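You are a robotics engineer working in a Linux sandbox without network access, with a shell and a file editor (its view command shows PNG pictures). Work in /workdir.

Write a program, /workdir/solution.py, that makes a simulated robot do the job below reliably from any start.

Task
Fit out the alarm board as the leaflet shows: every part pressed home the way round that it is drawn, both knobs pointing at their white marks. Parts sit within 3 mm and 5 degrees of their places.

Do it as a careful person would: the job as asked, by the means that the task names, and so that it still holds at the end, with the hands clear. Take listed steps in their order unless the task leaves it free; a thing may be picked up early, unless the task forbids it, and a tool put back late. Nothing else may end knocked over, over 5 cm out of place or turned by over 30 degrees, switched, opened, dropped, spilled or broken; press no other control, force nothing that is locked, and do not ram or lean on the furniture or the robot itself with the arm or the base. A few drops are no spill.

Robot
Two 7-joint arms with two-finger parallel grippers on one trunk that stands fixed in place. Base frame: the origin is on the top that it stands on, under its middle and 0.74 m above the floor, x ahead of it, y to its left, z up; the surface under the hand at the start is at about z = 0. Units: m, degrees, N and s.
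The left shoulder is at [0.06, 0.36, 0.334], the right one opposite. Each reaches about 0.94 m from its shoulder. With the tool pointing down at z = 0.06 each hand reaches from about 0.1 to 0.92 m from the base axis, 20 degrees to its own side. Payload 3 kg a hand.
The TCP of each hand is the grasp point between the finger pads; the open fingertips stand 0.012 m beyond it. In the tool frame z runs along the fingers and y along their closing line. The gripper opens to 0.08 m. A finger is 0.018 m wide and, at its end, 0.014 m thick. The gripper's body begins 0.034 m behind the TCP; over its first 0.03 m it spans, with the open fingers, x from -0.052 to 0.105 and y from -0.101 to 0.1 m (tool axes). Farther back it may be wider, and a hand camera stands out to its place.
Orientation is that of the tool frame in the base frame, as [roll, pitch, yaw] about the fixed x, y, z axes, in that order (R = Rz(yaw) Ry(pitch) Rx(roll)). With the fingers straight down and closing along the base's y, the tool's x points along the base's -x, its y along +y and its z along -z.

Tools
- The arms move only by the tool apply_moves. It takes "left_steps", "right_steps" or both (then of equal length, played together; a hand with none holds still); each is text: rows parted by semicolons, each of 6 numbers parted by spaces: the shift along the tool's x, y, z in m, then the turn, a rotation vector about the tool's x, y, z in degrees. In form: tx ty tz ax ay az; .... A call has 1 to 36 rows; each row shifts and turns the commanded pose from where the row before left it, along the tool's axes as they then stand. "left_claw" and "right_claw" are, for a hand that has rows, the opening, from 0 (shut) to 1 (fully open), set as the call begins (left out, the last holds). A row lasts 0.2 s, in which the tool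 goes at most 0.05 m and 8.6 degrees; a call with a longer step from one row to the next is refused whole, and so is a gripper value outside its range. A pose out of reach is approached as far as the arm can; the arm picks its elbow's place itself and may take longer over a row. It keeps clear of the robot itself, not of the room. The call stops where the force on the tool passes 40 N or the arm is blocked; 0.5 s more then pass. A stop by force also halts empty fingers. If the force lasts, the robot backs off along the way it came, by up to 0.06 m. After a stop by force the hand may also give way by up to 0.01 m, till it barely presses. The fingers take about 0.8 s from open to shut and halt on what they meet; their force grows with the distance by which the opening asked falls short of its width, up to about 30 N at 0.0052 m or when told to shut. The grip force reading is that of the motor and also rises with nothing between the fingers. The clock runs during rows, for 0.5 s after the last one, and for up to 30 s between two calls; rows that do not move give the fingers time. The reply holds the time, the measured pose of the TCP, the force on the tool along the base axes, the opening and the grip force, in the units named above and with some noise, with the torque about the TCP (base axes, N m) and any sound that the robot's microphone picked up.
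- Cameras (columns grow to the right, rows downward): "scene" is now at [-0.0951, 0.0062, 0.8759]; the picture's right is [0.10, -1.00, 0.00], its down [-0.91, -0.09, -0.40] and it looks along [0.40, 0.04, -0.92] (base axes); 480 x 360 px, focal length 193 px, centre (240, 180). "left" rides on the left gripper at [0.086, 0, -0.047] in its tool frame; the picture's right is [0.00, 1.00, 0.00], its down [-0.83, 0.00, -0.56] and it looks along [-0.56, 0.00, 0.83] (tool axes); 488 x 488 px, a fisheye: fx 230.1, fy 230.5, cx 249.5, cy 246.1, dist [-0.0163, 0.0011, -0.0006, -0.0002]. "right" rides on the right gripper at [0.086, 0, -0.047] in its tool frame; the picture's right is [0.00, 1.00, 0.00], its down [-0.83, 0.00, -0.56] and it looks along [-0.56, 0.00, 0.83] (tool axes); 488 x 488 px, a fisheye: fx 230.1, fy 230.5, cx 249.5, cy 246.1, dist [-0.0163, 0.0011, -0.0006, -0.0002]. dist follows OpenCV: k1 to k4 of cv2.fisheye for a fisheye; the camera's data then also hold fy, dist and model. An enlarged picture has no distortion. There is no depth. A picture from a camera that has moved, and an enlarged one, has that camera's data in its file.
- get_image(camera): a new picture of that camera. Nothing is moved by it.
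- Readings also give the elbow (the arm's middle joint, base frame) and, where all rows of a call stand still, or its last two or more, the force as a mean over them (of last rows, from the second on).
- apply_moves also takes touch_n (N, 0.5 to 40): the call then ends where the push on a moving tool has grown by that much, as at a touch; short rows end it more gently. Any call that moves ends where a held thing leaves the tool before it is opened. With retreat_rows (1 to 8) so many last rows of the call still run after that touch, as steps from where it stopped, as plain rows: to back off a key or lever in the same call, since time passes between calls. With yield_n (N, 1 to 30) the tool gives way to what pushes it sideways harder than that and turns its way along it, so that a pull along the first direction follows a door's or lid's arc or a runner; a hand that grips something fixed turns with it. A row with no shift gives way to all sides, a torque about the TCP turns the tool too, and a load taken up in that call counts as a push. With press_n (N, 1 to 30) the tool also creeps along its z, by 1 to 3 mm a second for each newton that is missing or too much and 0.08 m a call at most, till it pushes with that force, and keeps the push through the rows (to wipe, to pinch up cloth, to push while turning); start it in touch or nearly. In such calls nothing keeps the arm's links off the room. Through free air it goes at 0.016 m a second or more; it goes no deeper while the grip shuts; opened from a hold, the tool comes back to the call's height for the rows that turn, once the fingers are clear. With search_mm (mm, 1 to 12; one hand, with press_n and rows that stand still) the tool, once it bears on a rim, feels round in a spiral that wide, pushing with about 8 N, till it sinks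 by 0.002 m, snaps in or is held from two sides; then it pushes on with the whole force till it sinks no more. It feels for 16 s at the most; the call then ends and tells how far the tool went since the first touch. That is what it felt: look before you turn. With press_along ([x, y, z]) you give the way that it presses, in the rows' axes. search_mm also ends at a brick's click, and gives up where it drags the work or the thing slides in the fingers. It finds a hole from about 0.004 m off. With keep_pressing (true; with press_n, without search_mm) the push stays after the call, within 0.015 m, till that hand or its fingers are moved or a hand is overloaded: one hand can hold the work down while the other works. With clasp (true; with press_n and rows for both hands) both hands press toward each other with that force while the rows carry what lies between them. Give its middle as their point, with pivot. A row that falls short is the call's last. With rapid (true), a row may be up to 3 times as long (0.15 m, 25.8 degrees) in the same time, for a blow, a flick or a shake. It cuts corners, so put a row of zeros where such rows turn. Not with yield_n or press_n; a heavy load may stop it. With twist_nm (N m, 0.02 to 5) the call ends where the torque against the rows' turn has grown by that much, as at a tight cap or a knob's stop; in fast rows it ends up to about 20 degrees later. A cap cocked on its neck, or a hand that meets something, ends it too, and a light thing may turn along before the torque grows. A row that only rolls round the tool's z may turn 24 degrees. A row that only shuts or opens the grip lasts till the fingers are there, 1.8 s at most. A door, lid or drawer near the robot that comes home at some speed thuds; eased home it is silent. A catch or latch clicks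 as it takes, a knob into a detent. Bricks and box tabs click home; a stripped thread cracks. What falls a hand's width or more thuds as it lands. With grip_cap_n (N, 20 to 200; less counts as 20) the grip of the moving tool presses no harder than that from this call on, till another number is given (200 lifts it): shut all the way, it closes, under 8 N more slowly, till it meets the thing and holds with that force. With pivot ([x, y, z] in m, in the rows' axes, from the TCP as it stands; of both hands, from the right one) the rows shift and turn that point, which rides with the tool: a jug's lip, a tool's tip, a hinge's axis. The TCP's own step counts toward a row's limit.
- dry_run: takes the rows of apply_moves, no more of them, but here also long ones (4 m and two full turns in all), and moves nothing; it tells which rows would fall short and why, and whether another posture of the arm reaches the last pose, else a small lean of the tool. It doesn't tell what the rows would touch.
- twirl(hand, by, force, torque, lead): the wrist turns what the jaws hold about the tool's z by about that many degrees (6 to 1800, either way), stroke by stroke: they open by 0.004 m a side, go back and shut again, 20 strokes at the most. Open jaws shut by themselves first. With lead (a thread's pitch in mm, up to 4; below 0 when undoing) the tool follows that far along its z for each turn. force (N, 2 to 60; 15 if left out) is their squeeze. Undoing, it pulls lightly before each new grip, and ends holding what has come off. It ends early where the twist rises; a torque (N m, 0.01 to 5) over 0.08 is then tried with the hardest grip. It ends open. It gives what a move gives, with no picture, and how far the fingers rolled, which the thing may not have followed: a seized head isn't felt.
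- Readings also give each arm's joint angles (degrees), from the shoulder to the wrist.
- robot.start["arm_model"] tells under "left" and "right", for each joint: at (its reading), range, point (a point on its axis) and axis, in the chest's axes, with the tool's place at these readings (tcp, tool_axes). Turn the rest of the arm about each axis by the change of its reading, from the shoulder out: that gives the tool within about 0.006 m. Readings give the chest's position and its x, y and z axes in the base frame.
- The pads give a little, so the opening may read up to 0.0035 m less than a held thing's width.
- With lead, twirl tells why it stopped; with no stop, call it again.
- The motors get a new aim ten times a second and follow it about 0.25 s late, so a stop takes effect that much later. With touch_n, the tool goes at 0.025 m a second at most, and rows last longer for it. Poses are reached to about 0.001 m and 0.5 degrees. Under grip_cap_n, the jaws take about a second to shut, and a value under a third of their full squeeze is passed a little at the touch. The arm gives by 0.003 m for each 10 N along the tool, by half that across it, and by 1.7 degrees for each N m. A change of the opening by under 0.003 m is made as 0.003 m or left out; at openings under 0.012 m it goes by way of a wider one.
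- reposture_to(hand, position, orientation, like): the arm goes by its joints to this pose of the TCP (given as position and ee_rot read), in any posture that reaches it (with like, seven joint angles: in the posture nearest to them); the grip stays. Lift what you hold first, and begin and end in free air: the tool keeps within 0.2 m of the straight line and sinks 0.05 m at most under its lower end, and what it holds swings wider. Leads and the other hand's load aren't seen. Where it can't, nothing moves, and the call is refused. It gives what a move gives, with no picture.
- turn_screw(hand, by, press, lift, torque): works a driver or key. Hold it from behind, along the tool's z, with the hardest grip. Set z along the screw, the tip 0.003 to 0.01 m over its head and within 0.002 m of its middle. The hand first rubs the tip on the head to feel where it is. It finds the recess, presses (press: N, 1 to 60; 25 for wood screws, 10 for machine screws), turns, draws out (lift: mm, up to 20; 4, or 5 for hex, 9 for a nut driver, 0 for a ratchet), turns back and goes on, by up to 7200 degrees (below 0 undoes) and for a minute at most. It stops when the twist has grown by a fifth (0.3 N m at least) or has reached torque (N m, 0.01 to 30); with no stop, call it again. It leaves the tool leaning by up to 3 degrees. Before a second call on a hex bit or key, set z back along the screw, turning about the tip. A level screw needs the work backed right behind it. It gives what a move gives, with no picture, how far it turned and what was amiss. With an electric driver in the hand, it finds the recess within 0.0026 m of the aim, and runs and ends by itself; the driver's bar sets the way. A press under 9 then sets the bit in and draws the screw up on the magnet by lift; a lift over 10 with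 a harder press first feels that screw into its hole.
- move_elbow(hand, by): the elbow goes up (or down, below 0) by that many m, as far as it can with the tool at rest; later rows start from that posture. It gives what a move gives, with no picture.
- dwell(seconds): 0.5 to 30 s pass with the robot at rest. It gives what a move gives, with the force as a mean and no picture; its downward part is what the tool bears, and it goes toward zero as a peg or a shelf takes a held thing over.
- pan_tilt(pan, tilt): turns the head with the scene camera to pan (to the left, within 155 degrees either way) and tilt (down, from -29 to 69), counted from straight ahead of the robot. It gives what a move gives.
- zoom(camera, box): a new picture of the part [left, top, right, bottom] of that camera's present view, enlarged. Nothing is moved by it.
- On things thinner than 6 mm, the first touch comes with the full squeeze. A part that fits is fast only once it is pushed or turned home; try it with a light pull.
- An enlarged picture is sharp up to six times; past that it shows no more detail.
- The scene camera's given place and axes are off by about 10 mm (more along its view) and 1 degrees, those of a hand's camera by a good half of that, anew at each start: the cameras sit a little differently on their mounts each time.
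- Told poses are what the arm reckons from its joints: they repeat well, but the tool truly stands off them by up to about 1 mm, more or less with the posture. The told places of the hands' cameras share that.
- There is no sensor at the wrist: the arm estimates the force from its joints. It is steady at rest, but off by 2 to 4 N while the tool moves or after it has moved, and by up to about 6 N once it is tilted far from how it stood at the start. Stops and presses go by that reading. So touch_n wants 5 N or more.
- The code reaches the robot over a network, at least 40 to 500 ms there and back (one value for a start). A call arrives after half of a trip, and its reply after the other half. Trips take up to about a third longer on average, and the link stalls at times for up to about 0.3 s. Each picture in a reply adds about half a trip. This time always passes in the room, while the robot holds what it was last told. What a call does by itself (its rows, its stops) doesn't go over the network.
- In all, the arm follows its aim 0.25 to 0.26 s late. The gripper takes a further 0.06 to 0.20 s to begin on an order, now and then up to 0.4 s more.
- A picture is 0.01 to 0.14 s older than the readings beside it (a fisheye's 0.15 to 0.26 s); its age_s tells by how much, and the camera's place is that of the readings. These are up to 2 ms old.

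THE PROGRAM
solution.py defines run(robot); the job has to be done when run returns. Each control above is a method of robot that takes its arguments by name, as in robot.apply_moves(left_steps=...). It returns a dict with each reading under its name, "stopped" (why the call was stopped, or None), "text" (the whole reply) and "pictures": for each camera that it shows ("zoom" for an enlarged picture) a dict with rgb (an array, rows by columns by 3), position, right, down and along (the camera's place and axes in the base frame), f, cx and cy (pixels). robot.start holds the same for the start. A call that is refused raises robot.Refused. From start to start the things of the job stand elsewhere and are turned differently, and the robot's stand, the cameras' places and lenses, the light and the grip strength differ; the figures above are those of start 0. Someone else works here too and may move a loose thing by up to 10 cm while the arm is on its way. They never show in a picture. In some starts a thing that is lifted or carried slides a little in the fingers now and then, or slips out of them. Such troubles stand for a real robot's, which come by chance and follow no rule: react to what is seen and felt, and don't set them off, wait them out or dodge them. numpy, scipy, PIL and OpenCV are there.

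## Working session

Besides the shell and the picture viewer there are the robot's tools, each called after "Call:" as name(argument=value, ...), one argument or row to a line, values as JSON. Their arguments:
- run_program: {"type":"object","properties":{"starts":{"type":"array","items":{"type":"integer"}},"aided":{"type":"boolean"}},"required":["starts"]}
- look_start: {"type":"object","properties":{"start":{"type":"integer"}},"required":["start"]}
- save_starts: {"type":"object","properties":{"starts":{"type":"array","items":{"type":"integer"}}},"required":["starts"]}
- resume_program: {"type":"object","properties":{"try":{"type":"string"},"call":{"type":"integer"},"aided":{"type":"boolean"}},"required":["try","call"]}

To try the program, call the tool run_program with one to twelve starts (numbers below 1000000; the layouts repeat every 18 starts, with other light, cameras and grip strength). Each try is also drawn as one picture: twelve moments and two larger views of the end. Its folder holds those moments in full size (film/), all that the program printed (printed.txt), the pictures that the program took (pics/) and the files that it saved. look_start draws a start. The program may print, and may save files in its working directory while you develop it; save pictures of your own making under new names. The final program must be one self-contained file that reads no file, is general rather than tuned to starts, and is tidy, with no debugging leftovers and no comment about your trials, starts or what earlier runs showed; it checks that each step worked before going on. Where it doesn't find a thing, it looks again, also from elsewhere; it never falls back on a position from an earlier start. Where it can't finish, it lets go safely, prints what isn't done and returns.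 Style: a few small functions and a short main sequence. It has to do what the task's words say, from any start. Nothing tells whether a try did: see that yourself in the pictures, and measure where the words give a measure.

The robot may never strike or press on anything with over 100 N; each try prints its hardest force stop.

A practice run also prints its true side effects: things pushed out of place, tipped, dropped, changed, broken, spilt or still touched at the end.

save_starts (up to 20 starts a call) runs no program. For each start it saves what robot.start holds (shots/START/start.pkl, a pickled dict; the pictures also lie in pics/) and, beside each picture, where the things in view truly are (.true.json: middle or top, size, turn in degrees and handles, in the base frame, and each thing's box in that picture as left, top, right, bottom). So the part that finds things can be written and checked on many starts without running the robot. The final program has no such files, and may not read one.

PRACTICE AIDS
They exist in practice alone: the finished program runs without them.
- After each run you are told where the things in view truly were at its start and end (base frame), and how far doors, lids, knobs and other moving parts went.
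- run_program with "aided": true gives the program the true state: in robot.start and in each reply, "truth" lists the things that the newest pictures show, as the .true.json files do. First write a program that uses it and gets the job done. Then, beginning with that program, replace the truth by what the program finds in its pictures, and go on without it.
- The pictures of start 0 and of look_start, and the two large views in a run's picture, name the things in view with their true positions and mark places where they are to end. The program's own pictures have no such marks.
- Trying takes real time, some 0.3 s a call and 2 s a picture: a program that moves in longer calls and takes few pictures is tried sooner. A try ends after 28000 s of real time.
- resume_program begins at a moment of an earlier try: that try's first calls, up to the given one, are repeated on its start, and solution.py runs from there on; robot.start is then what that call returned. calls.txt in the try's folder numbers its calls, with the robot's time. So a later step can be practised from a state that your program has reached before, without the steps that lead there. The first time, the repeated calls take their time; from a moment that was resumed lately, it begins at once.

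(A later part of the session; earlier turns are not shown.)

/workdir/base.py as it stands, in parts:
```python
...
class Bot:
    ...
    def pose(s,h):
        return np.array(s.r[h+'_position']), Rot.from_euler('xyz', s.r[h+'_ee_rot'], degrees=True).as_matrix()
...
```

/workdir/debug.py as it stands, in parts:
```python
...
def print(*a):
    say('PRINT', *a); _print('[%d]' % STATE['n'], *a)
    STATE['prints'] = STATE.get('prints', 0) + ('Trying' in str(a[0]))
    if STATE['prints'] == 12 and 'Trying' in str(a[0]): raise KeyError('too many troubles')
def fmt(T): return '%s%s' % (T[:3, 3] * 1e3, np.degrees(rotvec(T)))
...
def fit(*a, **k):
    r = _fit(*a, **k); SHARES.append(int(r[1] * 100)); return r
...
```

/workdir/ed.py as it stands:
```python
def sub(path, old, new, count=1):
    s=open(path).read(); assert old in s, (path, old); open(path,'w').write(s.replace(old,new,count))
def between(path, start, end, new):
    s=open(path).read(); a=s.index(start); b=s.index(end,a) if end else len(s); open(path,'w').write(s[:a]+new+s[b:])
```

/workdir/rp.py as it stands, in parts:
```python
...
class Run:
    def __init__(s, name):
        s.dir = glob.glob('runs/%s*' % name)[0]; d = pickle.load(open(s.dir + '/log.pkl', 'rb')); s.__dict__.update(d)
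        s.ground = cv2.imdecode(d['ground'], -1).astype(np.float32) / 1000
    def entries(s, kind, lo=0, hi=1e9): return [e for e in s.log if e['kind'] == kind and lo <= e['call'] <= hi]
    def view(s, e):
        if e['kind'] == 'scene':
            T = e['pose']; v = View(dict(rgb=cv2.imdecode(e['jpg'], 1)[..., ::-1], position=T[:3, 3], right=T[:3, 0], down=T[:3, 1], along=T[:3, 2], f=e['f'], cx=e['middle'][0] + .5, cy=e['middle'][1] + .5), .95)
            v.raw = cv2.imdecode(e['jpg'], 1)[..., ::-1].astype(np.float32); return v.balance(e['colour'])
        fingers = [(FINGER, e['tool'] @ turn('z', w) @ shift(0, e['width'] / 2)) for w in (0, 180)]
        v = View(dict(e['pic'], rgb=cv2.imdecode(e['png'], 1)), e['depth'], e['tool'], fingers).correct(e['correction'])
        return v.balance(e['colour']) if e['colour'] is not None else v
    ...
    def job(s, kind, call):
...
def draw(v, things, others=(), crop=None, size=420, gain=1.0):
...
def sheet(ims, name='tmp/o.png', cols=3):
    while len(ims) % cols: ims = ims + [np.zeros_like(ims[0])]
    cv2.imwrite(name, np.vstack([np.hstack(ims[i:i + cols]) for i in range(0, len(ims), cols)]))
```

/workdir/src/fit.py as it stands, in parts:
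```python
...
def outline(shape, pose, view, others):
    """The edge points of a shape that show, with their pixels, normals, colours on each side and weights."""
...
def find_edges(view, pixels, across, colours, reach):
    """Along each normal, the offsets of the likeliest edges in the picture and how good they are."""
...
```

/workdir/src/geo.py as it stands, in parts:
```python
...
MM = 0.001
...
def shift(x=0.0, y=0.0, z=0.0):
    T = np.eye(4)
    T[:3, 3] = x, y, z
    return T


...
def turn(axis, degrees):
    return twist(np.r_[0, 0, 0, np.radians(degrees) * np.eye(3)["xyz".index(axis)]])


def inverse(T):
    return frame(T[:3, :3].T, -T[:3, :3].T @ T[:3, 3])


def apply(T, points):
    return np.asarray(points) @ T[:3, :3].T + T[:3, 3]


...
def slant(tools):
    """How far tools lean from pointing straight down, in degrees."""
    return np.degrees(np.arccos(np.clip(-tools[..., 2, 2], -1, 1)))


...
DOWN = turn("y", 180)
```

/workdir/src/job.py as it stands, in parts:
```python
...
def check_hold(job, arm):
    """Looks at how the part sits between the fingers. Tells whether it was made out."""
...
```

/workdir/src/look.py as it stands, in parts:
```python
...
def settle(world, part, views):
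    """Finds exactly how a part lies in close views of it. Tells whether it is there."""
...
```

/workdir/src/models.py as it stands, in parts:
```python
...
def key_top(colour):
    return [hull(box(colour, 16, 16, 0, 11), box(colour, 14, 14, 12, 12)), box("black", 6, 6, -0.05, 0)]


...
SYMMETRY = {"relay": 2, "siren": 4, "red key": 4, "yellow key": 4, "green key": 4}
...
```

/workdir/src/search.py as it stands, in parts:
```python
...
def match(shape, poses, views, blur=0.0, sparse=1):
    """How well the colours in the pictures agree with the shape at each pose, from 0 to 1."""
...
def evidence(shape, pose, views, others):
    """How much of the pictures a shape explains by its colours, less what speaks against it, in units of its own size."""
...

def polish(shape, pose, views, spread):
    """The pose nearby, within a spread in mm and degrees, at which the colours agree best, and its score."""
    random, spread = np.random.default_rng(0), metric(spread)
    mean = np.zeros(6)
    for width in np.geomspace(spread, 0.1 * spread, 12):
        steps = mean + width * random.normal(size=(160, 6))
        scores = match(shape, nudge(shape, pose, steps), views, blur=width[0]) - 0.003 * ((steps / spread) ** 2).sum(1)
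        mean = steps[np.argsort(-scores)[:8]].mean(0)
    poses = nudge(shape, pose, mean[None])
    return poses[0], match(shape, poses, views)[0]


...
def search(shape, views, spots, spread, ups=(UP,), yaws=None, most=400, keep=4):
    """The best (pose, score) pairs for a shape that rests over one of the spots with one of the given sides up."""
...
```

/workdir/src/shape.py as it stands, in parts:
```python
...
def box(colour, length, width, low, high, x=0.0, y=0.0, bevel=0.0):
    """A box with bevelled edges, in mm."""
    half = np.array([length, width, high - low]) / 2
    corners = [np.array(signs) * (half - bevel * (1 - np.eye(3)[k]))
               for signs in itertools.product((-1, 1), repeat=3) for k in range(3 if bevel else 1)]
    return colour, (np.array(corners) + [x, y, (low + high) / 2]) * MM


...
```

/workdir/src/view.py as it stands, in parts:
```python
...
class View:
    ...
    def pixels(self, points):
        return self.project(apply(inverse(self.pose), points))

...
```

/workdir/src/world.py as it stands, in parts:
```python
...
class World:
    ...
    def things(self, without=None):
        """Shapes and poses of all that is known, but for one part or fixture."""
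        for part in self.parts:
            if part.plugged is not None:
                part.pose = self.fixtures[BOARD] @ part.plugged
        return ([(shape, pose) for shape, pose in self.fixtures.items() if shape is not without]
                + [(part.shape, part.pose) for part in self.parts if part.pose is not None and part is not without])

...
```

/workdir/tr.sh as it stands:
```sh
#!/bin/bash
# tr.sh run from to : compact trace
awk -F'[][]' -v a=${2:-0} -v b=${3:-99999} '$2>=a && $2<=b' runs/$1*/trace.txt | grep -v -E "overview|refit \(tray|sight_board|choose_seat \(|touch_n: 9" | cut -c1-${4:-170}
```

```bash
cd /workdir; ./tr.sh 020_start12 330 640 200 | grep -E "settle|choose_|PRINT|TROUBLE" | head -50; echo ...; ./tr.sh 020_start12 800 1012 200 | grep -v refit | head -80
```

```text
[338] choose_seat None 0s
[338] choose_rest ([ 33., 21., 11., 139.,  1., 17., -48.]), [410.1, -4.6, 15.4]), slant 5, up 90) 0s
[354] settle (smoke sensor, True, [89, 89, 61, 32, 26, 70, 61, 42], [410.9,  1.8, 10.3]), up, [-0.0, -0.98, -0.2], yaw 1.1) 3s
[354] choose_grasp (right, q, [ 42., 22.,  4., 134., -11., 29., -36.]), tip, [0. , 7.7, 8.6]), in-part 96, world 5, w 33.0) 1s
[365] choose_seat None 0s
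[365] choose_rest ([ 46., 29.,  9., 124., -1., 22., -36.]), [390.3, 114.7, 15.6]), slant 6, up 90) 0s
[381] settle (smoke sensor, True, [87, 87, 60, 33, 16, 67, 60, 38], [391.7, 121.8, 10.2]), up, [0.0, -0.98, -0.19], yaw 0.3) 3s
[381] choose_grasp (right, q, [ 52., 31.,  4., 116., -9., 37., -28.]), tip, [0. , 7.7, 8.6]), in-part 96, world 5, w 33.0) 0s
[392] choose_seat None 0s
[392] choose_rest ([ 49., 29.,  8., 123., -1., 23., -33.]), [370.1, 135. , 16.2]), slant 6, up 90) 0s
[408] settle (smoke sensor, True, [87, 87, 59, 34, 34, 69, 59, 39], [368.5, 141.5, 10.3]), up, [0.0, -0.98, -0.2], yaw -1.4) 3s
[408] choose_grasp (right, q, [ 55., 32.,  4., 115., -8., 38., -24.]), tip, [0. , 7.7, 8.6]), in-part 96, world 5, w 33.0) 1s
[419] choose_seat None 0s
[419] choose_rest ([ 49., 29.,  8., 123., -1., 23., -33.]), [370.2, 134.9, 15.4]), slant 6, up 90) 0s
[435] settle (smoke sensor, True, [87, 87, 60, 25, 22, 68, 60, 40], [370.5, 142. , 10. ]), up, [0.0, -0.98, -0.2], yaw -0.0) 3s
[435] choose_grasp (right, q, [ 54., 32.,  5., 115., -9., 38., -25.]), tip, [0. , 7.7, 8.6]), in-part 96, world 5, w 33.0) 1s
[446] choose_seat None 0s
[446] choose_rest ([ 49., 29.,  8., 123., -2., 23., -32.]), [370.2, 134.9, 16. ]), slant 6, up 90) 0s
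[462] settle (smoke sensor, True, [86, 86, 59, 28, 20, 57, 60, 39], [370.7, 141.7, 10.2]), up, [-0.0, -0.98, -0.2], yaw -0.0) 3s
[462] choose_grasp (right, q, [ 53., 32.,  5., 115., -9., 38., -25.]), tip, [0. , 7.7, 8.6]), in-part 96, world 5, w 33.0) 1s
[473] choose_seat None 0s
[473] choose_rest ([ 49., 30.,  8., 123., -1., 23., -33.]), [370.3, 135.6, 15.9]), slant 6, up 90) 0s
[489] settle (smoke sensor, True, [87, 87, 61, 25, 23, 68, 61, 37], [370.9, 142.3, 10.3]), up, [0.0, -0.98, -0.2], yaw 0.0) 3s
[489] choose_grasp (right, q, [ 54., 32.,  5., 115., -9., 38., -25.]), tip, [0. , 7.7, 8.6]), in-part 96, world 5, w 33.0) 1s
[500] choose_seat None 0s
[500] choose_rest ([ 50., 30.,  8., 123., -1., 23., -33.]), [370.1, 135.7, 15.6]), slant 6, up 90) 0s
[516] settle (smoke sensor, True, [87, 87, 61, 32, 21, 55, 60, 39], [369.5, 142. , 10.4]), up, [0.01, -0.98, -0.19], yaw 0.1) 3s
[516] choose_grasp (right, q, [ 54., 32.,  4., 115., -8., 38., -25.]), tip, [0. , 7.7, 8.6]), in-part 96, world 5, w 33.0) 1s
[527] choose_seat None 0s
[527] choose_rest ([ 49., 29.,  8., 123., -1., 23., -33.]), [370.2, 134.4, 16. ]), slant 6, up 90) 0s
[543] settle (smoke sensor, True, [87, 87, 59, 33, 25, 67, 59, 38], [368.8, 141.3, 10. ]), up, [0.0, -0.98, -0.2], yaw -1.3) 3s
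[543] choose_grasp (right, q, [ 54., 32.,  4., 115., -8., 38., -24.]), tip, [0. , 7.7, 8.6]), in-part 96, world 5, w 33.0) 1s
[554] choose_seat None 0s
[554] choose_rest ([ 49., 29.,  8., 123., -1., 23., -33.]), [370.1, 135.6, 15.5]), slant 6, up 90) 0s
[570] settle (smoke sensor, True, [87, 87, 61, 27, 21, 70, 61, 37], [369.8, 141.7, 10.2]), up, [0.0, -0.98, -0.2], yaw 0.5) 3s
[570] choose_grasp (right, q, [ 53., 32.,  5., 115., -9., 38., -25.]), tip, [0. , 7.7, 8.6]), in-part 96, world 5, w 33.0) 1s
[581] choose_seat None 0s
[581] choose_rest ([ 49., 29.,  8., 123., -1., 23., -33.]), [370.4, 134.8, 15.9]), slant 6, up 90) 0s
[602] settle (motion sensor, True, [81, 81, 81, 81, 39, 41, 31, 48], [ 308.9, -162.7,  18.8]), up, [0.01, -0.0, 1.0], yaw -3.1) 3s
[602] choose_grasp (left, q, [ 61., 29.,  3., 121., -4., 30., 64.]), tip, [3. , 0. , 2.1]), in-part 0, world 1, w 25.0) 3s
...
[803] settle (knob, True, [86, 63, 64, 51, 55, 63, 62, 60], [211.5, -20.5, 29.5]), up, [-0.0, -0.01, 1.0], yaw -11.6) 2s
[803] is_home (knob, np.True_, [86], [ 0.2, -0. , 0.4, -1.8])) 0s
[803] ===== red key
[818] settle (red key, True, [86, 85, 84, 86, 85, 86, 86, 86], [ 148.7, -231. ,  6.3]), up, [0.0, 0.05, 1.0], yaw 119.8) 1s
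[818] choose_grasp (left, q, [ 41., 38., 37., 119., -16., 26., -65.]), tip, [0. , 0.3, 4.5]), in-part 12, world 15, w 16.0) 1s
[826] take_hold TROUBLE it is not where it was
[826] PRINT Trying again: it is not where it was
[843] find_parts ([], smo[369 141 11] red[ 184 -179  7] yel[ 237 -356  9] gre[ 239 -283  12]) 5s
[843] ===== red key
[855] settle (red key, True, [96, 96, 96, 96, 96, 96, 96, 96], [ 183.4, -177. ,  6.3]), up, [-0.03, 0.09, 1.0], yaw -65.0) 1s
[855] choose_grasp (left, q, [ 41., 32., 33., 124., -27., 33., -61.]), tip, [-0. , -0.2, 4.5]), in-part 8, world 3, w 16.0) 2s
[864] take_hold ([98], width 15.3) 0s
[867] check_hold (True, [97, 98, 99], [ 0.8 -0.2 0.5][-0.4 -3.1 0.6], w 15.3) 0s
[870] check_hold (True, [94, 95, 97], [-0.1 -0.2 0.2][-0.2 -1.6 0.6], w 15.3) 0s
[875] check_hold (True, [98, 98, 98], [ 0.4 0.1 -0.2][ 0. -0.1 -0.6], w 15.3) 0s
[879]  apply_moves {touch_n: 6} z 40.9 F [1.0, 1.0, 0.3] stopped in row 8 (left hand): the force on the tool changed by as much as was asked; the commanded pose now lies on the rows line
[880]  apply_moves {press_n: 25} z 35.9 F [-1.3, 5.6, 25.3] snap 
[881]  pressed True red key tool-home [ 0.6 -0.5 0.7][-0.1 0.4 -0.3] F [ 0.8 -4.3 -10.6] w 15.3
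[885] is_home (red key, np.True_, [96], [ 0.1, -0.1, 0.3, 0.7])) 0s
[885] ===== yellow key
[896] settle (yellow key, True, [57, 97, 97, 97, 97, 97, 97, 97], [ 237.5, -355.2,  6.4]), up, [-0.02, 0.01, 1.0], yaw -119.4) 1s
[896] choose_grasp None 0s
[896] choose_drag (left, [55., 50., 21., 91., 42., 32., 77.]), [ 238.1, -354.7,  27.4]), slant 40, [ 15., -26.,  0.])) 1s
[901]  apply_moves {touch_n: 5} z 26.9 F [0.6, 1.5, 0.5] stopped in row 12 (left hand): the force on the tool changed by as much as was asked; the commanded pose now lies on the rows lin
[904] ===== yellow key
[914] settle (yellow key, True, [93, 95, 95, 95, 95, 94, 94, 94], [ 251.5, -378.8,  5.9]), up, [-0.02, 0.01, 1.0], yaw -119.2) 1s
[914] choose_grasp (left, q, [ 52., 55., 27., 85., -13., 32., -43.]), tip, [-4.5, 0. , 4.6]), in-part 20, world 19, w 16.0) 2s
[923] take_hold ([97], width 15.3) 0s
[926] check_hold (True, [81, 86, 51], [ 0.4 -0.1 0.5][ 0.4 -1.3 0.1], w 15.3) 0s
[932] check_hold (True, [92, 91, 85], [0.4 0.2 0. ][-0.1 0. -0.2], w 15.3) 0s
[937] check_hold (True, [94, 91, 76], [ 0.4 -0.1 -0.6][0.1 0.3 0.6], w 15.3) 0s
[941]  apply_moves {touch_n: 6} z 35.8 F [0.6, 1.9, 5.6] 
[942]  apply_moves {press_n: 25} z 34.5 F [3.4, 5.7, 24.9] snap 
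[943]  pressed True yellow key tool-home [2. 0.2 0.7][0.1 0.1 0.2] F [-3.2 2.4 -6.7] w 15.3
[947] is_home (yellow key, np.True_, [96], [ 0. , -0.4, 0.9, -0.1])) 0s
[947] ===== green key
[961] settle (green key, True, [88, 89, 88, 88, 90, 89, 89, 89], [ 237.9, -281.8,  11.1]), up, [0.08, 0.01, 1.0], yaw 29.9) 1s
[961] choose_grasp (left, q, [ 50., 45., 29., 96., -33., 49., -55.]), tip, [ 5. , -0. , 4.5]), in-part 0, world 5, w 16.0) 1s
[970] take_hold ([94], width 15.3) 0s
[973] check_hold (True, [90, 93, 93], [ 0.3 -0.2 0.2][-0.3 -2.7 -0.1], w 15.3) 0s
[977] check_hold (True, [87, 88, 86], [ 0.7 0.2 -0.4][-0.1 -0.2 -0. ], w 15.3) 0s
[982] check_hold (True, [78, 80, 82], [-5.7 -0.2 -8.5][0.6 2.7 2.1], w 15.3) 0s
[985]  arrive off [ 0.2 0.6 -2.8][-0.2 -0.2 -0.2] [ 57. 22.  2. 144. -3. 16. 54.]
[986]  apply_moves {touch_n: 6} z 40.8 F [0.7, 1.1, 1.8] stopped in row 3 (left hand): the force on the tool changed by as much as was asked; the commanded pose now lies on the rows line
[987]  apply_moves {press_n: 25} z 36.2 F [-3.4, 2.7, 25.6] 
[988]  apply_moves {} z 36.0 F [0.7, 2.1, 2.0] stopped in row 2 (left hand): the force on the tool passed its limit at 40 N (the readings are from after the stop); the commanded
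[988]  pressed False green key tool-home [ 1.7 0.4 -8.9][ 0.1 -1. -0.2] F [-0.4 2.2 -2. ] w 15.6
[989]  apply_moves {press_n: 25, search_mm: 3} z 35.9 F [-1.9, -3.0, 7.5] 
[990]  pressed False green key tool-home [ 8.7 5.7 -8.7][ 0.3 -1.4 -1.6] F [ 0.7 -2.1 -3.5] w 15.6
[993] check_hold (True, [61, 69, 36], [ 1.9 -1.  0.6][ 0.8 1.4 -0.8], w 15.6) 0s
[997]  apply_moves {touch_n: 6} z 34.6 F [2.1, 1.2, 1.2] stopped in row 6 (left hand): the force on the tool changed by as much as was asked; the commanded pose now lies on the rows line
[998]  apply_moves {press_n: 25} z 34.4 F [-2.0, 4.1, 26.0] 
[999]  pressed False green key tool-home [ 0.2 -0.1 -6.5][ 0.3 -0.5 0.5] F [ 0.4 -0.4 -9.8] w 15.6
[1000]  apply_moves {press_n: 25, search_mm: 3} z 34.2 F [0.0, -0.2, 1.9] stopped in row 10 (left hand): it sank and bears again, or is held from two sides; the commanded pose is now the measured one
[1000]  pressed False green key tool-home [ 0.9 4.6 -6.4][ 0.4 -0.6 0.4] F [-0.1 -0.2 -1.9] w 15.6
[1003] check_hold (True, [78, 81, 70], [-0.2 0.1 -0.2][ 0.  0.7 -0. ], w 15.6) 0s
[1007]  apply_moves {touch_n: 6} z 34.3 F [1.0, -1.4, 1.5] stopped in row 6 (left hand): the force on the tool changed by as much as was asked; the commanded pose now lies on the rows line
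[1008]  apply_moves {press_n: 25} z 34.2 F [-1.2, 3.6, 25.4] 
[1009]  pressed False green key tool-home [-0.1 -0.6 -6.5][0.2 0.1 0.4] F [ 1.6 1.3 -9.6] w 15.6
[1010]  apply_moves {press_n: 25, search_mm: 3} z 33.9 F [1.6, -1.9, 0.1] stopped in row 10 (left hand): it sank and bears again, or is held from two sides; the commanded pose is now the measured one
[1010]  pressed False green key tool-home [ 0.8 2.5 -6.3][ 0.6 -0.7 0.2] F [-1.9 -1.6 -0. ] w 15.6
[1011] PRINT Trying again: the green key does not go in
[1012] choose_rest TROUBLE there is no free spot for it
[1012] PRINT Trying again: there is no free spot for it
[1012] choose_rest TROUBLE there is no free spot for it
[1012] PRINT Trying again: there is no free spot for it
[1012] choose_rest TROUBLE there is no free spot for it
[1012] PRINT Trying again: there is no free spot for it
[1012] choose_rest TROUBLE there is no free spot for it
[1012] PRINT Trying again: there is no free spot for it
[1012] choose_rest TROUBLE there is no free spot for it
[1012] PRINT Trying again: there is no free spot for it
[1012] choose_rest TROUBLE there is no free spot for it
[1012] PRINT Trying again: there is no free spot for it
[1012] choose_rest TROUBLE there is no free spot for it
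[1012] PRINT Trying again: there is no free spot for it
[1012] choose_rest TROUBLE there is no free spot for it
[1012] PRINT Trying again: there is no free spot for it
[1012] choose_rest TROUBLE there is no free spot for it
[1012] PRINT Trying again: there is no free spot for it
```

```bash
cd /workdir; python3 - <<'E'
from rp import *
r=Run('020_start12')
es=r.entries('picture',965,1012)
ims=[]
for e in es[:18]:
    v=r.view(e); im=draw(v,[],crop=(e['point'],0.025),size=260); cv2.putText(im,str(e['call']),(3,15),0,.5,(0,0,255),1); ims.append(im)
    for t in e['pic']['truth']:
        if 'green key' in t['name']: print(e['call'],t['centre'],t.get('tilt'),t.get('yaw'), apply(inverse(e['tool']),t['centre'])*1e3)
sheet(ims,cols=4)
E
./tr.sh 020_start1/ 290 420 200 | head -5; ./tr.sh 020_start1 0 0; ls runs | tail -4; awk -F'[][]' '$2>=280 && $2<=400' runs/020_start1/trace.txt | grep -v -E "refit|overview" | cut -c1-190
```

```text
967 [0.238, -0.281, 0.011] 0 120.0 [-8.51 -1.39 65.65]
973 [0.237, -0.281, 0.066] 0 120.0 [-5.77 -0.35 10.88]
977 [0.306, -0.035, 0.081] 2 -100.0 [-5.77  0.72 10.49]
979 [0.306, -0.035, 0.081] 2 -100.0 [-5.79  0.62 10.49]
982 [0.305, -0.035, 0.038] 2 -100.0 [-5.45  0.73 10.74]
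984 [0.305, -0.035, 0.038] 2 -100.0 [-5.44  0.73 10.64]
993 [0.301, -0.033, 0.032] 23 -98.0 [-5.43  0.47  7.51]
995 [0.301, -0.033, 0.032] 23 -98.0 [-5.43  0.47  7.51]
1003 [0.299, -0.034, 0.034] 23 -100.0 [-5.6   0.55  7.35]
1005 [0.299, -0.034, 0.034] 23 -100.0 [-5.6   0.55  7.35]
020_start1
020_start12
020_start17
020_start2
[283]  apply_moves {touch_n: 9} z 27.8 F [0.2, 1.4, 1.4] 
[284] take_hold ([94], width 22.1) 1s
[287] check_hold (True, [78, 77, 75, 94, 91, 79, 77, 76, 92], [ 0.3 -0.2 -0.8][-0.1 0. 46.3], w 22.1) 0s
[287] choose_seat ([ 62., 33.,  5., 110., -5., 37., 18.]), 1) 0s
[291] check_hold (True, [90, 90, 26, 58, 70, 90, 90, 90, 61], [ 0.6 -0.1 -0.6][-0.2 0.7 -0.1], w 22.1) 0s
[296] check_hold (True, [95, 97, 91, 96, 97, 97, 95, 98, 91], [-0.5 -0.5 0.4][ 0. -0.3 34.7], w 22.1) 0s
[300]  apply_moves {touch_n: 6} z 44.5 F [-0.2, 1.8, 0.9] stopped in row 7 (right hand): the force on the tool changed by as much as was asked; the commanded pose now lies on the rows lin
[301]  apply_moves {press_n: 25} z 44.3 F [-3.5, -6.6, 27.0] 
[302]  pressed False siren tool-home [ 0.1 -0.6 -7.5][ 0.5 -0.4 -0.2] F [ -0.2  0.5 -11.6] w 22.1
[303]  apply_moves {press_n: 25, search_mm: 3} z 44.4 F [1.3, -0.6, 9.1] 
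[304]  pressed False siren tool-home [ 8.9 -1.5 -7.5][0.4 0. 0.8] F [ 1.8 -1.1 -5.8] w 22.1
[307] check_hold (True, [97, 99, 97, 98, 97, 97, 97, 98, 98], [ 0.4 0. -0.3][-0.2 2.2 0.2], w 22.1) 0s
[311]  apply_moves {touch_n: 6} z 44.3 F [1.2, 0.5, 1.1] stopped in row 7 (right hand): the force on the tool changed by as much as was asked; the commanded pose now lies on the rows lin
[312]  apply_moves {press_n: 25} z 44.2 F [-2.2, -3.4, 24.1] 
[313]  pressed False siren tool-home [ 0.1 -0.8 -7.6][-0.2 -0.5 -0.1] F [ 1.3  0.4 -14. ] w 22.1
[314]  apply_moves {press_n: 25, search_mm: 3} z 43.8 F [0.8, -0.7, 11.7] 
[315]  pressed False siren tool-home [ 1.7 7.4 -7.5][-0.2 -0.2 -0.6] F [-3. -1. -5.1] w 22.1
[318] check_hold (True, [98, 97, 94, 96, 95, 97, 97, 97, 96], [-0.  0.1 -0.5][ 0.3 1.1 -0. ], w 22.1) 0s
[322]  apply_moves {touch_n: 6} z 43.9 F [0.6, 0.7, 0.3] stopped in row 7 (right hand): the force on the tool changed by as much as was asked; the commanded pose now lies on the rows lin
[323]  apply_moves {press_n: 25} z 43.8 F [-1.5, -5.4, 24.8] 
[324]  pressed False siren tool-home [ 0.1 -0.2 -7.5][ 0.1 -0.2 0.2] F [ -1.6 -0.1 -11.7] w 22.1
[325]  apply_moves {press_n: 25, search_mm: 3} z 43.0 F [1.3, -0.6, 6.9] 
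[326]  pressed False siren tool-home [ 0.9 1.9 -6.8][0. 0. 0.3] F [-0.6 0.4 -5.6] w 22.1
[327] PRINT Trying again: the siren does not go in
[328] choose_rest ([ 51., 36.,  4., 109., -6., 32., 14.]), [430.6, 160.7, 21.2]), slant 3, up 0) 1s
[331] check_hold (True, [63, 63, 66, 99, 99, 63, 65, 98, 99], [ 0.3 0.4 -0.8][ -1.8  0.1 -35.3], w 22.1) 0s
[333]  apply_moves {touch_n: 5} z 21.1 F [-1.4, 2.3, 1.6] stopped in row 7 (right hand): the force on the tool changed by as much as was asked; the commanded pose now lies on the rows lin
[349] find_parts ([], sir[433 162 13] dis[425 361 14] smo[ 425 -154  18] mot[392 -33 21] ter[394 -91 14] kno[267 317 13] kno[240 487 13] red[276 -62  9] yel[ 231 -202  10] gre[ 203 -144  4])
[349] ===== siren
[359] settle (siren, True, [49, 97, 97, 97, 64, 97, 97, 97], [430.2, 161. , 12. ]), up, [0.01, -0.01, 1.0], yaw 25.6) 1s
[359] choose_grasp (right, q, [ 51., 36.,  3., 107., -4., 37., 32.]), tip, [ 0., 0., 11.]), in-part 0, world 1, w 23.0) 21s
[371]  apply_moves {touch_n: 9} z 23.5 F [-0.9, 1.0, 1.8] 
[372] take_hold ([97], width 22.1) 1s
[375] check_hold (True, [67, 66, 73, 83, 95, 95, 94, 62, 80], [ 0.1 -0.1 -0.4][ 0.2 1.4 26.9], w 22.1) 0s
[375] choose_seat ([ 60., 32.,  7., 111., -5., 36., -53.]), 0) 0s
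[379] check_hold (True, [93, 94, 92, 61, 80, 93, 94, 94, 77], [ 0.3 -0.1 -0. ][0.3 0.3 0.2], w 22.1) 1s
[384] check_hold (True, [97, 97, 89, 95, 92, 96, 98, 95, 96], [-0.4 0.1 0.3][-0.2 -0.4 -0.2], w 22.1) 1s
[388]  apply_moves {touch_n: 6} z 44.2 F [-0.9, 1.5, 1.1] stopped in row 8 (right hand): the force on the tool changed by as much as was asked; the commanded pose now lies on the rows lin
[389]  apply_moves {press_n: 25} z 43.7 F [-3.7, -8.0, 26.2] 
[390]  pressed False siren tool-home [ 0.7 0.4 -6.5][0.4 0. 0.1] F [ 1.4  1.1 -12.9] w 22.1
[391]  apply_moves {press_n: 25, search_mm: 3} z 37.9 F [0.3, 0.7, 0.9] snap stopped in row 9 (right hand): it sank and bears again, or is held from two sides; the commanded pose is now the 
[391]  pressed True siren tool-home [ 1.4 1.2 -0.4][0.6 0.2 0. ] F [-0.4 -0.6 -0.9] w 21.9
[395] is_home (siren, True, [94], [0. , 0.2, 0.1, 0. ])) 0s
[395] ===== displayawk: fatal: cannot open file `runs/020_start1/*/trace.txt' for reading: No such file or directory
```

View /workdir/tmp/o.png

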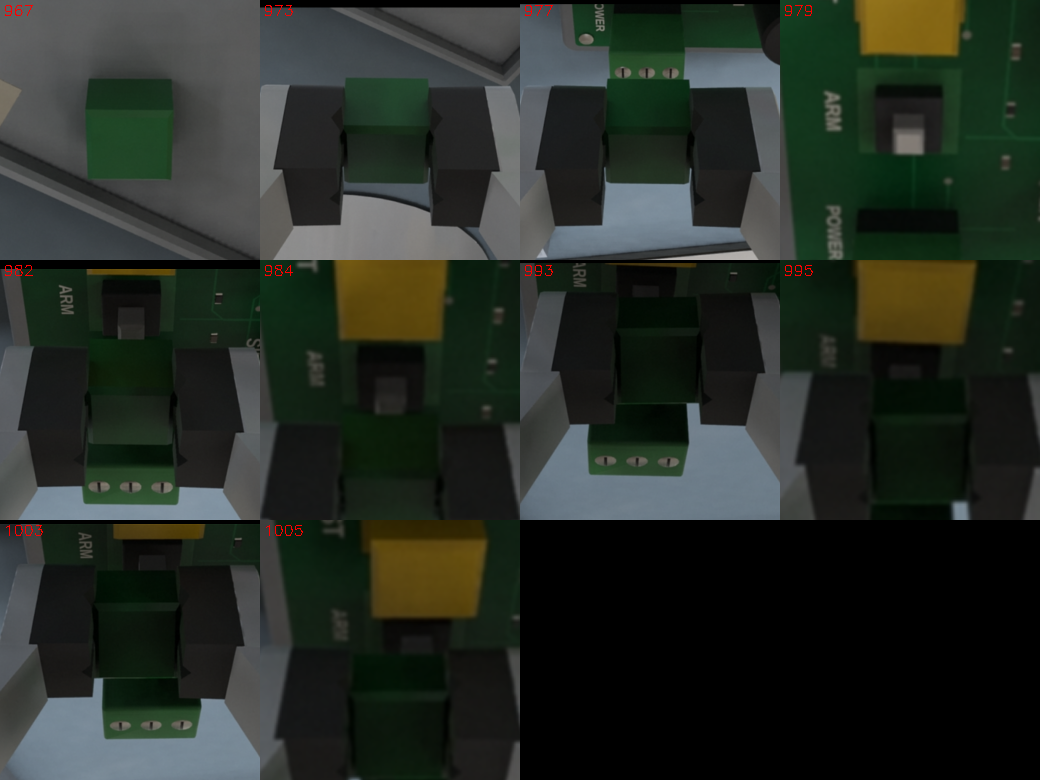

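```bash
cd /workdir
cat > bench.py <<'E'
"""python3 bench.py settle|hold [run prefixes]"""
import sys, os, time
from rp import *
import job as J
np.set_printoptions(precision=1, suppress=True, linewidth=200)
NAMES = {'memory chip': 'memory', 'controller': 'controller', 'relay': 'relay', 'siren': 'siren', 'display': 'display', 'smoke sensor': 'smoke', 'motion sensor': 'motion', 'terminal block': 'terminal', 'knob': 'knob', 'red key': 'red key', 'yellow key': 'yellow key', 'green key': 'green key'}
def truth(r, call, part, near, n=2):
    c = [t for e in r.entries('picture', 0, call)[-n:] for t in e['pic']['truth'] if NAMES[part.name] in t['name']]
    return min(c, key=lambda t: np.linalg.norm(t['centre'] - near)) if c else None
def errors(part, pose, t):
    pts = apply(pose, part.shape.corners); mid = apply(pose, part.shape.centre)
    tilt = slant(pose @ DOWN); sym = 360 / SYMMETRY.get(part.name, 1)
    yaw = (np.degrees(np.arctan2(pose[1, 0], pose[0, 0])) - t['yaw'] + sym / 2) % sym - sym / 2 if t['tilt'] < 30 else 0
    return np.linalg.norm(mid - t['centre']) * 1e3, abs(tilt - t['tilt']), abs(yaw)
def cases(kind, names):
    for name in names:
        r = Run(name)
        for k, e in enumerate(r.log):
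            if e['kind'] == kind: yield r, name, k, e
def load(r, k):
    full = r.log; r.log = full[k:k + 1]
    try: return r.job(full[k]['kind'], 0)
    finally: r.log = full
def settle_case(r, k):
    e = r.log[k]; j, part = load(r, k); return j, part, r.views(e['call'], 2)
def hold_case(r, k):
    j, _ = load(r, k); arm = j.active; pe = r.log[k + 1]; v = r.view(pe)
    def pic(point, radius): arm.pose = pe['tool']; return v
    arm.picture = pic; return j, arm, pe, v
if __name__ == '__main__':
    names = sys.argv[2:] or sorted(os.path.basename(os.path.dirname(p)) for p in glob.glob('runs/*/log.pkl') if os.path.basename(os.path.dirname(p)) >= '014')
    rows = []; t0 = time.time()
    if sys.argv[1] == 'settle':
        for r, name, k, e in cases('settle', names):
            j, part, views = settle_case(r, k); was = part.middle; t = truth(r, e['call'], part, was); ok = settle(j.world, part, views)
            if t is None:
                if ok: print(name, k, e['call'], part.name, 'FOUND but no truth')
                continue
            off = np.linalg.norm(was - t['centre']) * 1e3; err = errors(part, part.pose, t); rows.append(err if ok else (np.nan,) * 3)
            if not ok and off < 25 or ok and (err[0] > 3 or err[1] > 6 or err[2] > 6 and part.name != 'siren'): print(name, k, e['call'], part.name, ok, 'off %.0f' % off, np.array(err), 'true tilt', t['tilt'], flush=True)
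    else:
        for r, name, k, e in cases('check_hold', names):
            j, arm, pe, v = hold_case(r, k); part = arm.part; before = arm.held
            try: ok = check_hold(j, arm)
            except Trouble: print(name, k, pe['call'], 'slipped'); continue
            t = truth(r, pe['call'], part, arm.pose[:3, 3], 1)
            if t is None: continue
            err = errors(part, arm.pose @ arm.held, t); e0 = errors(part, arm.pose @ before, t); rows.append(err)
            if not ok or max(err[0], e0[0]) > 2.5 or max(err[1], e0[1]) > 5 or max(err[2], e0[2]) > 5: print(name, k, pe['call'], part.name, ok, 'before', np.array(e0), 'after', np.array(err), 'true tilt', t['tilt'], flush=True)
    rows = np.array(rows); print(len(rows), 'failed', np.isnan(rows[:, 0]).sum(), 'median', np.nanmedian(rows, 0), '90%', np.nanpercentile(rows, 90, axis=0), '%.0fs' % (time.time() - t0))
E
sed -i "s#glob.glob('runs/%s\*' % name)\[0\]#sorted(glob.glob('runs/%s*' % name))[0]#" rp.py
ls runs/*/log.pkl; (timeout 570 python3 bench.py settle > tmp/s.txt 2>&1 &) ; timeout 570 python3 bench.py hold; sleep 100; cat tmp/s.txt
```

```text
runs/004_start0/log.pkl
runs/005_start0/log.pkl
runs/007_start0/log.pkl
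runs/008_start1/log.pkl
runs/009_start11/log.pkl
runs/009_start12/log.pkl
runs/009_start15/log.pkl
runs/009_start16/log.pkl
runs/009_start17/log.pkl
runs/009_start2/log.pkl
runs/009_start3/log.pkl
runs/009_start6/log.pkl
runs/009_start8/log.pkl
runs/009_start9/log.pkl
runs/010_start0/log.pkl
runs/011_start0/log.pkl
runs/012_start0/log.pkl
runs/013_start0/log.pkl
runs/014_start0/log.pkl
runs/015_start1/log.pkl
runs/015_start2/log.pkl
runs/018_start12/log.pkl
runs/019_start12/log.pkl
runs/020_start1/log.pkl
runs/020_start12/log.pkl
runs/020_start17/log.pkl
runs/020_start2/log.pkl
014_start0 80 254 siren True before [ 1.1  0.1 17.4] after [1.1 0.7 0.6] true tilt 0
014_start0 96 295 siren True before [ 2.1 11.5 33.5] after [1.3 3.2 0.5] true tilt 12
014_start0 207 578 knob True before [ 1.1 18.8  5.7] after [1.  2.6 4.9] true tilt 19
015_start1 52 182 relay True before [0.7 0.7 0. ] after [1.4 7.3 0. ] true tilt 90
015_start2 70 237 relay True before [2.  0.5 0. ] after [ 3.5 12.5  0. ] true tilt 90
015_start2 74 241 relay True before [ 2.7 12.9  0.9] after [ 2.2 11.7  0.4] true tilt 17
015_start2 98 311 siren True before [ 1.5  0.5 26.7] after [1.5 0.6 0.9] true tilt 0
020_start1 67 219 relay True before [0.9 1.1 0.9] after [3.7 2.  0.9] true tilt 5
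020_start1 91 287 siren True before [ 1.1  0.5 44.4] after [0.7 0.5 0.7] true tilt 0
020_start1 97 296 siren True before [1.1 0.6 0.4] after [ 1.1  0.6 35.1] true tilt 0
020_start1 100 307 siren True before [ 1.2  1.7 35.4] after [ 0.9  0.3 35.6] true tilt 2
020_start1 103 318 siren True before [ 0.6  0.7 35.2] after [ 0.7  0.1 35.2] true tilt 1
020_start1 107 331 siren True before [ 0.8  0.  35.8] after [0.7 0.5 0.4] true tilt 0
020_start1 117 375 siren True before [ 1.2  0.7 26.1] after [1.2 0.6 0.8] true tilt 0
020_start1 201 594 terminal block True before [1.6 0.3 0. ] after [1.5 5.3 0. ] true tilt 90
020_start1 205 599 terminal block True before [1.7 4.9 0.3] after [4.5 5.8 0. ] true tilt 9
020_start12 80 258 siren True before [2.5 0.4 7.7] after [1.6 0.8 0.3] true tilt 0
020_start12 189 527 smoke sensor True before [2.5 0.4 0. ] after [1.6 0.4 0. ] true tilt 101
020_start12 306 867 red key True before [1.  5.4 0.6] after [1.  2.2 1.1] true tilt 0
020_start12 348 982 green key True before [1.3 1.8 0.3] after [10.   1.   2.4] true tilt 2
020_start12 351 993 green key True before [ 7.2 22.5  1.6] after [ 5.7 21.3  0.8] true tilt 23
020_start12 354 1003 green key True before [ 5.5 23.   0.8] after [ 5.6 22.4  0.8] true tilt 23
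020_start17 80 271 siren True before [ 1.4  0.8 40.8] after [2.  0.4 0.2] true tilt 0
020_start17 285 866 yellow key True before [ 1.9 57.5  4. ] after [ 2.7 58.5  3.5] true tilt 1
020_start17 288 871 yellow key True before [ 3.4 60.   0. ] after [ 3.7 59.5  0. ] true tilt 60
020_start17 291 876 yellow key True before [ 3.4 59.6  0. ] after [ 5.5 50.6  0. ] true tilt 60
020_start17 301 912 yellow key True before [1.8 9.5 0. ] after [1.7 8.9 0. ] true tilt 90
020_start17 305 920 yellow key True before [  1.6 162.8   0. ] after [  1.7 163.1   0. ] true tilt 167
020_start17 312 945 yellow key True before [  1. 179.   0.] after [  1.4 178.1   0. ] true tilt 180
020_start17 315 949 yellow key True before [  1.6 177.8   0. ] after [  1.5 177.7   0. ] true tilt 178
020_start17 318 954 yellow key True before [  2.  177.8   0. ] after [  2. 178.   0.] true tilt 178
020_start17 321 965 yellow key True before [  1.7 177.8   0. ] after [  1.8 178.    0. ] true tilt 178
020_start17 324 976 yellow key True before [  1.4 178.7   0. ] after [  1.2 178.5   0. ] true tilt 179
020_start17 328 989 yellow key True before [  0.4 179.    0. ] after [  1.2 177.6   0. ] true tilt 179
020_start17 338 1043 yellow key True before [  2.2 179.8   0. ] after [  1.6 178.2   0. ] true tilt 180
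020_start17 341 1049 yellow key True before [  1.6 177.9   0. ] after [  1.5 177.8   0. ] true tilt 178
020_start17 344 1054 yellow key True before [  1.2 177.9   0. ] after [  1.2 177.7   0. ] true tilt 178
020_start17 347 1065 yellow key True before [  1.5 177.9   0. ] after [  1.8 177.7   0. ] true tilt 178
020_start17 350 1076 yellow key True before [  1.7 177.6   0. ] after [  1.7 177.2   0. ] true tilt 178
020_start17 354 1094 yellow key True before [  1. 178.   0.] after [  0.9 177.8   0. ] true tilt 178
020_start17 364 1143 yellow key True before [  3.3 177.6   0. ] after [  2.2 172.9   0. ] true tilt 180
020_start17 367 1146 yellow key True before [  0.9 172.8   0. ] after [  1.2 172.8   0. ] true tilt 173
020_start17 370 1151 yellow key True before [  1.6 172.7   0. ] after [  1.5 172.7   0. ] true tilt 173
020_start17 373 1161 yellow key True before [  1.5 164.9   0. ] after [  1.5 164.5   0. ] true tilt 165
020_start17 376 1172 yellow key True before [  2.4 163.5   0. ] after [  2.  163.5   0. ] true tilt 164
020_start17 380 1184 yellow key True before [  2.  164.1   0. ] after [  1.8 165.    0. ] true tilt 172
020_start17 390 1237 yellow key True before [  1.5 177.6   0. ] after [  2.1 178.7   0. ] true tilt 180
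020_start17 393 1240 yellow key True before [  1.8 178.9   0. ] after [  1.8 178.3   0. ] true tilt 179
020_start17 396 1245 yellow key True before [  1.8 178.9   0. ] after [  2.4 170.7   0. ] true tilt 179
020_start17 399 1256 yellow key True before [  2.3 177.    0. ] after [  2.4 175.1   0. ] true tilt 177
020_start17 402 1266 yellow key True before [  2.1 175.7   0. ] after [  2.  174.3   0. ] true tilt 176
020_start17 406 1279 yellow key True before [  1.2 170.    0. ] after [  1.  170.2   0. ] true tilt 174
020_start17 416 1332 yellow key True before [  1.6 178.9   0. ] after [  1.5 177.9   0. ] true tilt 180
020_start17 419 1338 yellow key True before [  1.5 177.9   0. ] after [  1.6 178.    0. ] true tilt 178
020_start17 422 1343 yellow key True before [  1.2 178.    0. ] after [  1.1 177.1   0. ] true tilt 178
020_start17 425 1354 yellow key True before [  1.4 176.9   0. ] after [  1.5 176.3   0. ] true tilt 177
020_start17 428 1365 yellow key True before [  1.7 176.5   0. ] after [  1.6 174.8   0. ] true tilt 177
020_start17 432 1382 yellow key True before [  2.1 177.    0. ] after [  1.7 176.8   0. ] true tilt 177
020_start17 442 1435 yellow key True before [  1.2 179.8   0. ] after [  1.2 177.5   0. ] true tilt 180
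020_start17 445 1438 yellow key True before [  1.1 178.    0. ] after [  1.  177.7   0. ] true tilt 178
020_start17 448 1443 yellow key True before [  1.7 177.8   0. ] after [  1.7 177.7   0. ] true tilt 178
020_start17 451 1454 yellow key True before [  0.8 177.6   0. ] after [  1.  177.8   0. ] true tilt 178
020_start17 454 1465 yellow key True before [  1.6 177.9   0. ] after [  1.7 177.8   0. ] true tilt 178
020_start17 458 1478 yellow key True before [  1.1 177.9   0. ] after [  1.2 177.4   0. ] true tilt 178
020_start2 85 277 relay True before [3.  0.6 0.4] after [1.9 1.  0.4] true tilt 0
020_start2 102 324 siren True before [ 1.3  0.2 37.3] after [1.3 0.5 0.1] true tilt 0
341 failed 0 median [1.2 0.6 0.2] 90% [  1.8 164.5   0.9] 138s
```

```bash
cd /workdir; sleep 120; cat tmp/s.txt; pgrep -f bench.py
```

```text
019_start12 58 275 terminal block True off 32 [ 7.2 29.5  0. ] true tilt 105
5678
5679
```

```bash
cd /workdir; sleep 45; cat tmp/s.txt; python3 - <<'E'
from bench import *
r=Run('020_start17')
ims=[]
for k,e in enumerate(r.log):
    if e['kind']=='settle' and e['call'] in (856,):
        j,part,views=settle_case(r,k); print(part.middle); settle(j.world,part,views); t=truth(r,e['call'],part,part.middle)
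        T=shift(*t['centre'][:2],0.005)@turn('z',t['yaw']); T,s=fit(part.shape,T,views,[3,3,3,10,10,10],j.world.things(without=part),(2.5,1.5,.8,.4,.3)); print(s, fmt(T))
        for P in (part.pose,T):
            print(evidence(part.shape,P,views,j.world.things(without=part)), match(part.shape,P[None],views))
            for v in views: ims.append(draw(v,[(part.shape,P)],crop=(np.array(t['centre']),0.03),size=320))
        for v in views: print(v.pixels(np.array(t['centre'])), v.size)
sheet(ims,cols=4)
E
```

```text
019_start12 58 275 terminal block True off 32 [ 7.2 29.5  0. ] true tilt 105
020_start17 282 856 yellow key True off 30 [ 1.7 58.4  0.7] true tilt 0
020_start17 298 902 yellow key True off 15 [1.  9.6 0. ] true tilt 90
020_start17 309 933 yellow key True off 4 [  1.8 179.1   0. ] true tilt 180
020_start17 335 1027 yellow key True off 1 [  1.9 179.8   0. ] true tilt 180
020_start17 361 1131 yellow key FOUND but no truth
020_start17 387 1221 yellow key True off 2 [  2.  177.4   0. ] true tilt 180
020_start17 413 1316 yellow key FOUND but no truth
020_start17 439 1419 yellow key True off 1 [  1.7 179.7   0. ] true tilt 180
[ 0.3 -0.5  0. ]
0.8149364904303362 [ 245.  -511.2    5.2][-0.3  0.1 72.4]
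0.9071555 [0.8]
0.94882 [0.9]
[140.8 165.8] [488 488]
[356.2 293.7] [488 488]
```

View /workdir/tmp/o.png

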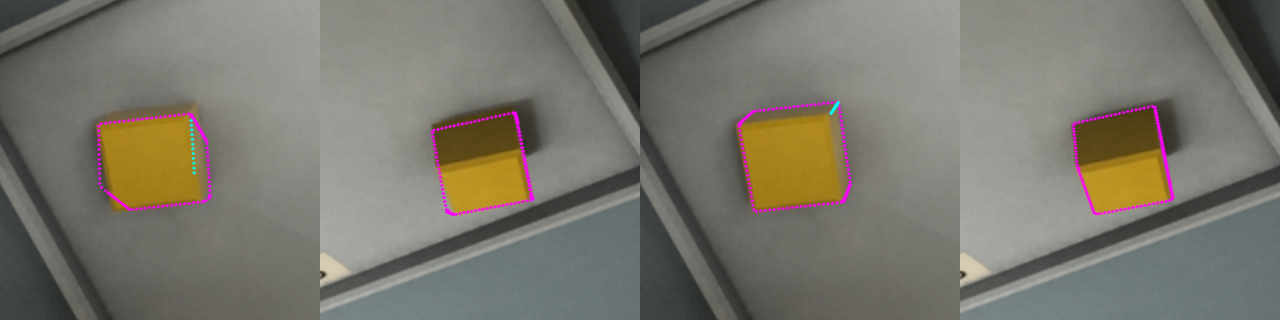

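```bash
cd /workdir; pkill -f bench.py; tail -3 tmp/s.txt; python3 - <<'E'
from ed import *
sub('src/models.py','box("black", 6, 6, -0.05, 0)]','box(colour, 6, 6, -0.05, 0)]')
sub('src/search.py','''def polish(''','''def crispness(shape, pose, views, others):
    """How much of a shape's edges the pictures show, less what they lack of them, in units of its own girth."""
    total = 0.0
    for view in views:
        index, pixels, across, colours, _ = outline(shape, pose, view, others)
        if len(index):
            offsets, quality = find_edges(view, pixels, across, colours, 8)
            near = (quality * np.exp(-0.5 * (offsets / (0.4 * MM * view.scale)) ** 2)).max(1)
            total += (near / (near + 0.1) - 0.5) @ np.linalg.norm(shape.edges[index, 1], axis=1) / (6 * shape.radius)
    return total / len(views)


def polish(''')
E
cat > t24.py <<'E'
# collects candidate fits with features for check_hold, for true priors and for synthetic slips
from bench import *
names = sorted(os.path.basename(os.path.dirname(p)) for p in glob.glob('runs/*/log.pkl') if os.path.basename(os.path.dirname(p)) >= '014')
rng = np.random.default_rng(0); out = []; half = int(sys.argv[1])
for n, (r, name, k, e) in enumerate(cases('check_hold', names)):
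    if n % 2 != half: continue
    j, arm, pe, v = hold_case(r, k); part = arm.part; shape = part.shape; arm.pose = pe['tool']
    t = truth(r, pe['call'], part, arm.pose[:3, 3], 1)
    if t is None or name == '020_start17' and part.name == 'yellow key': continue
    others = j.world.things(); true = arm.pose @ arm.held
    for slip in (0, 1):
        pose = true
        if slip:
            if max(errors(part, true, t) / np.array([2.5, 5, 5])) > 1: continue
            c = shift(0, 0, .008); d = shift(rng.uniform(-.003, .003), 0, rng.uniform(-.005, .002)) @ c @ turn('y', rng.uniform(-22, 22) * rng.integers(2)) @ inverse(c)
            pose = arm.pose @ d @ arm.held
        fits = [fit(shape, pose, [v], [0.6, 0.6, 0.6, 1, 2, 1.5], others, (0.6, 0.3, 0.2), arm.pose)]
        G = [(pose, [0.6, 0.6, 0.6, 1, 2, 1.5])] + [(g, [3, 1, 3, 2, 10, 3]) for g in (pose, polish(shape, pose, [v], [4, 4, 4, 10, 10, 10])[0])]
        c = arm.pose @ shift(0, 0, .008)
        G += [(c @ turn('y', a) @ inverse(c) @ pose, [3, 1, 3, 2, 10, 3]) for a in (-15, 15)]
        if part.name == 'siren': G += [(pose @ turn('z', yaw), [0.6, 0.6, 0.6, 3, 3, 10]) for yaw in range(-45, 45, 15)]
        fits += [fit(shape, g, [v], s, others, (2, 1, 0.5, 0.3, 0.2), arm.pose) for g, s in G]
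        rows = [[s, evidence(shape, P, [v], others), crispness(shape, P, [v], others), np.linalg.norm(apply(P, shape.corners) - apply(pose, shape.corners), axis=1).mean() * 1e3, *errors(part, P, t)] for P, s in fits]
        out.append((name, pe['call'], part.name, slip, np.array(rows)))
pickle.dump(out, open('tmp/hold%d.pkl' % half, 'wb'))
E
(python3 t24.py 0 &) ; time python3 t24.py 1; sleep 10
```

```text
020_start17 387 1221 yellow key True off 2 [  2.  177.4   0. ] true tilt 180
020_start17 413 1316 yellow key FOUND but no truth
020_start17 439 1419 yellow key True off 1 [  1.7 179.7   0. ] true tilt 180
real	2m33.138s
user	2m25.608s
sys	0m1.430s
```

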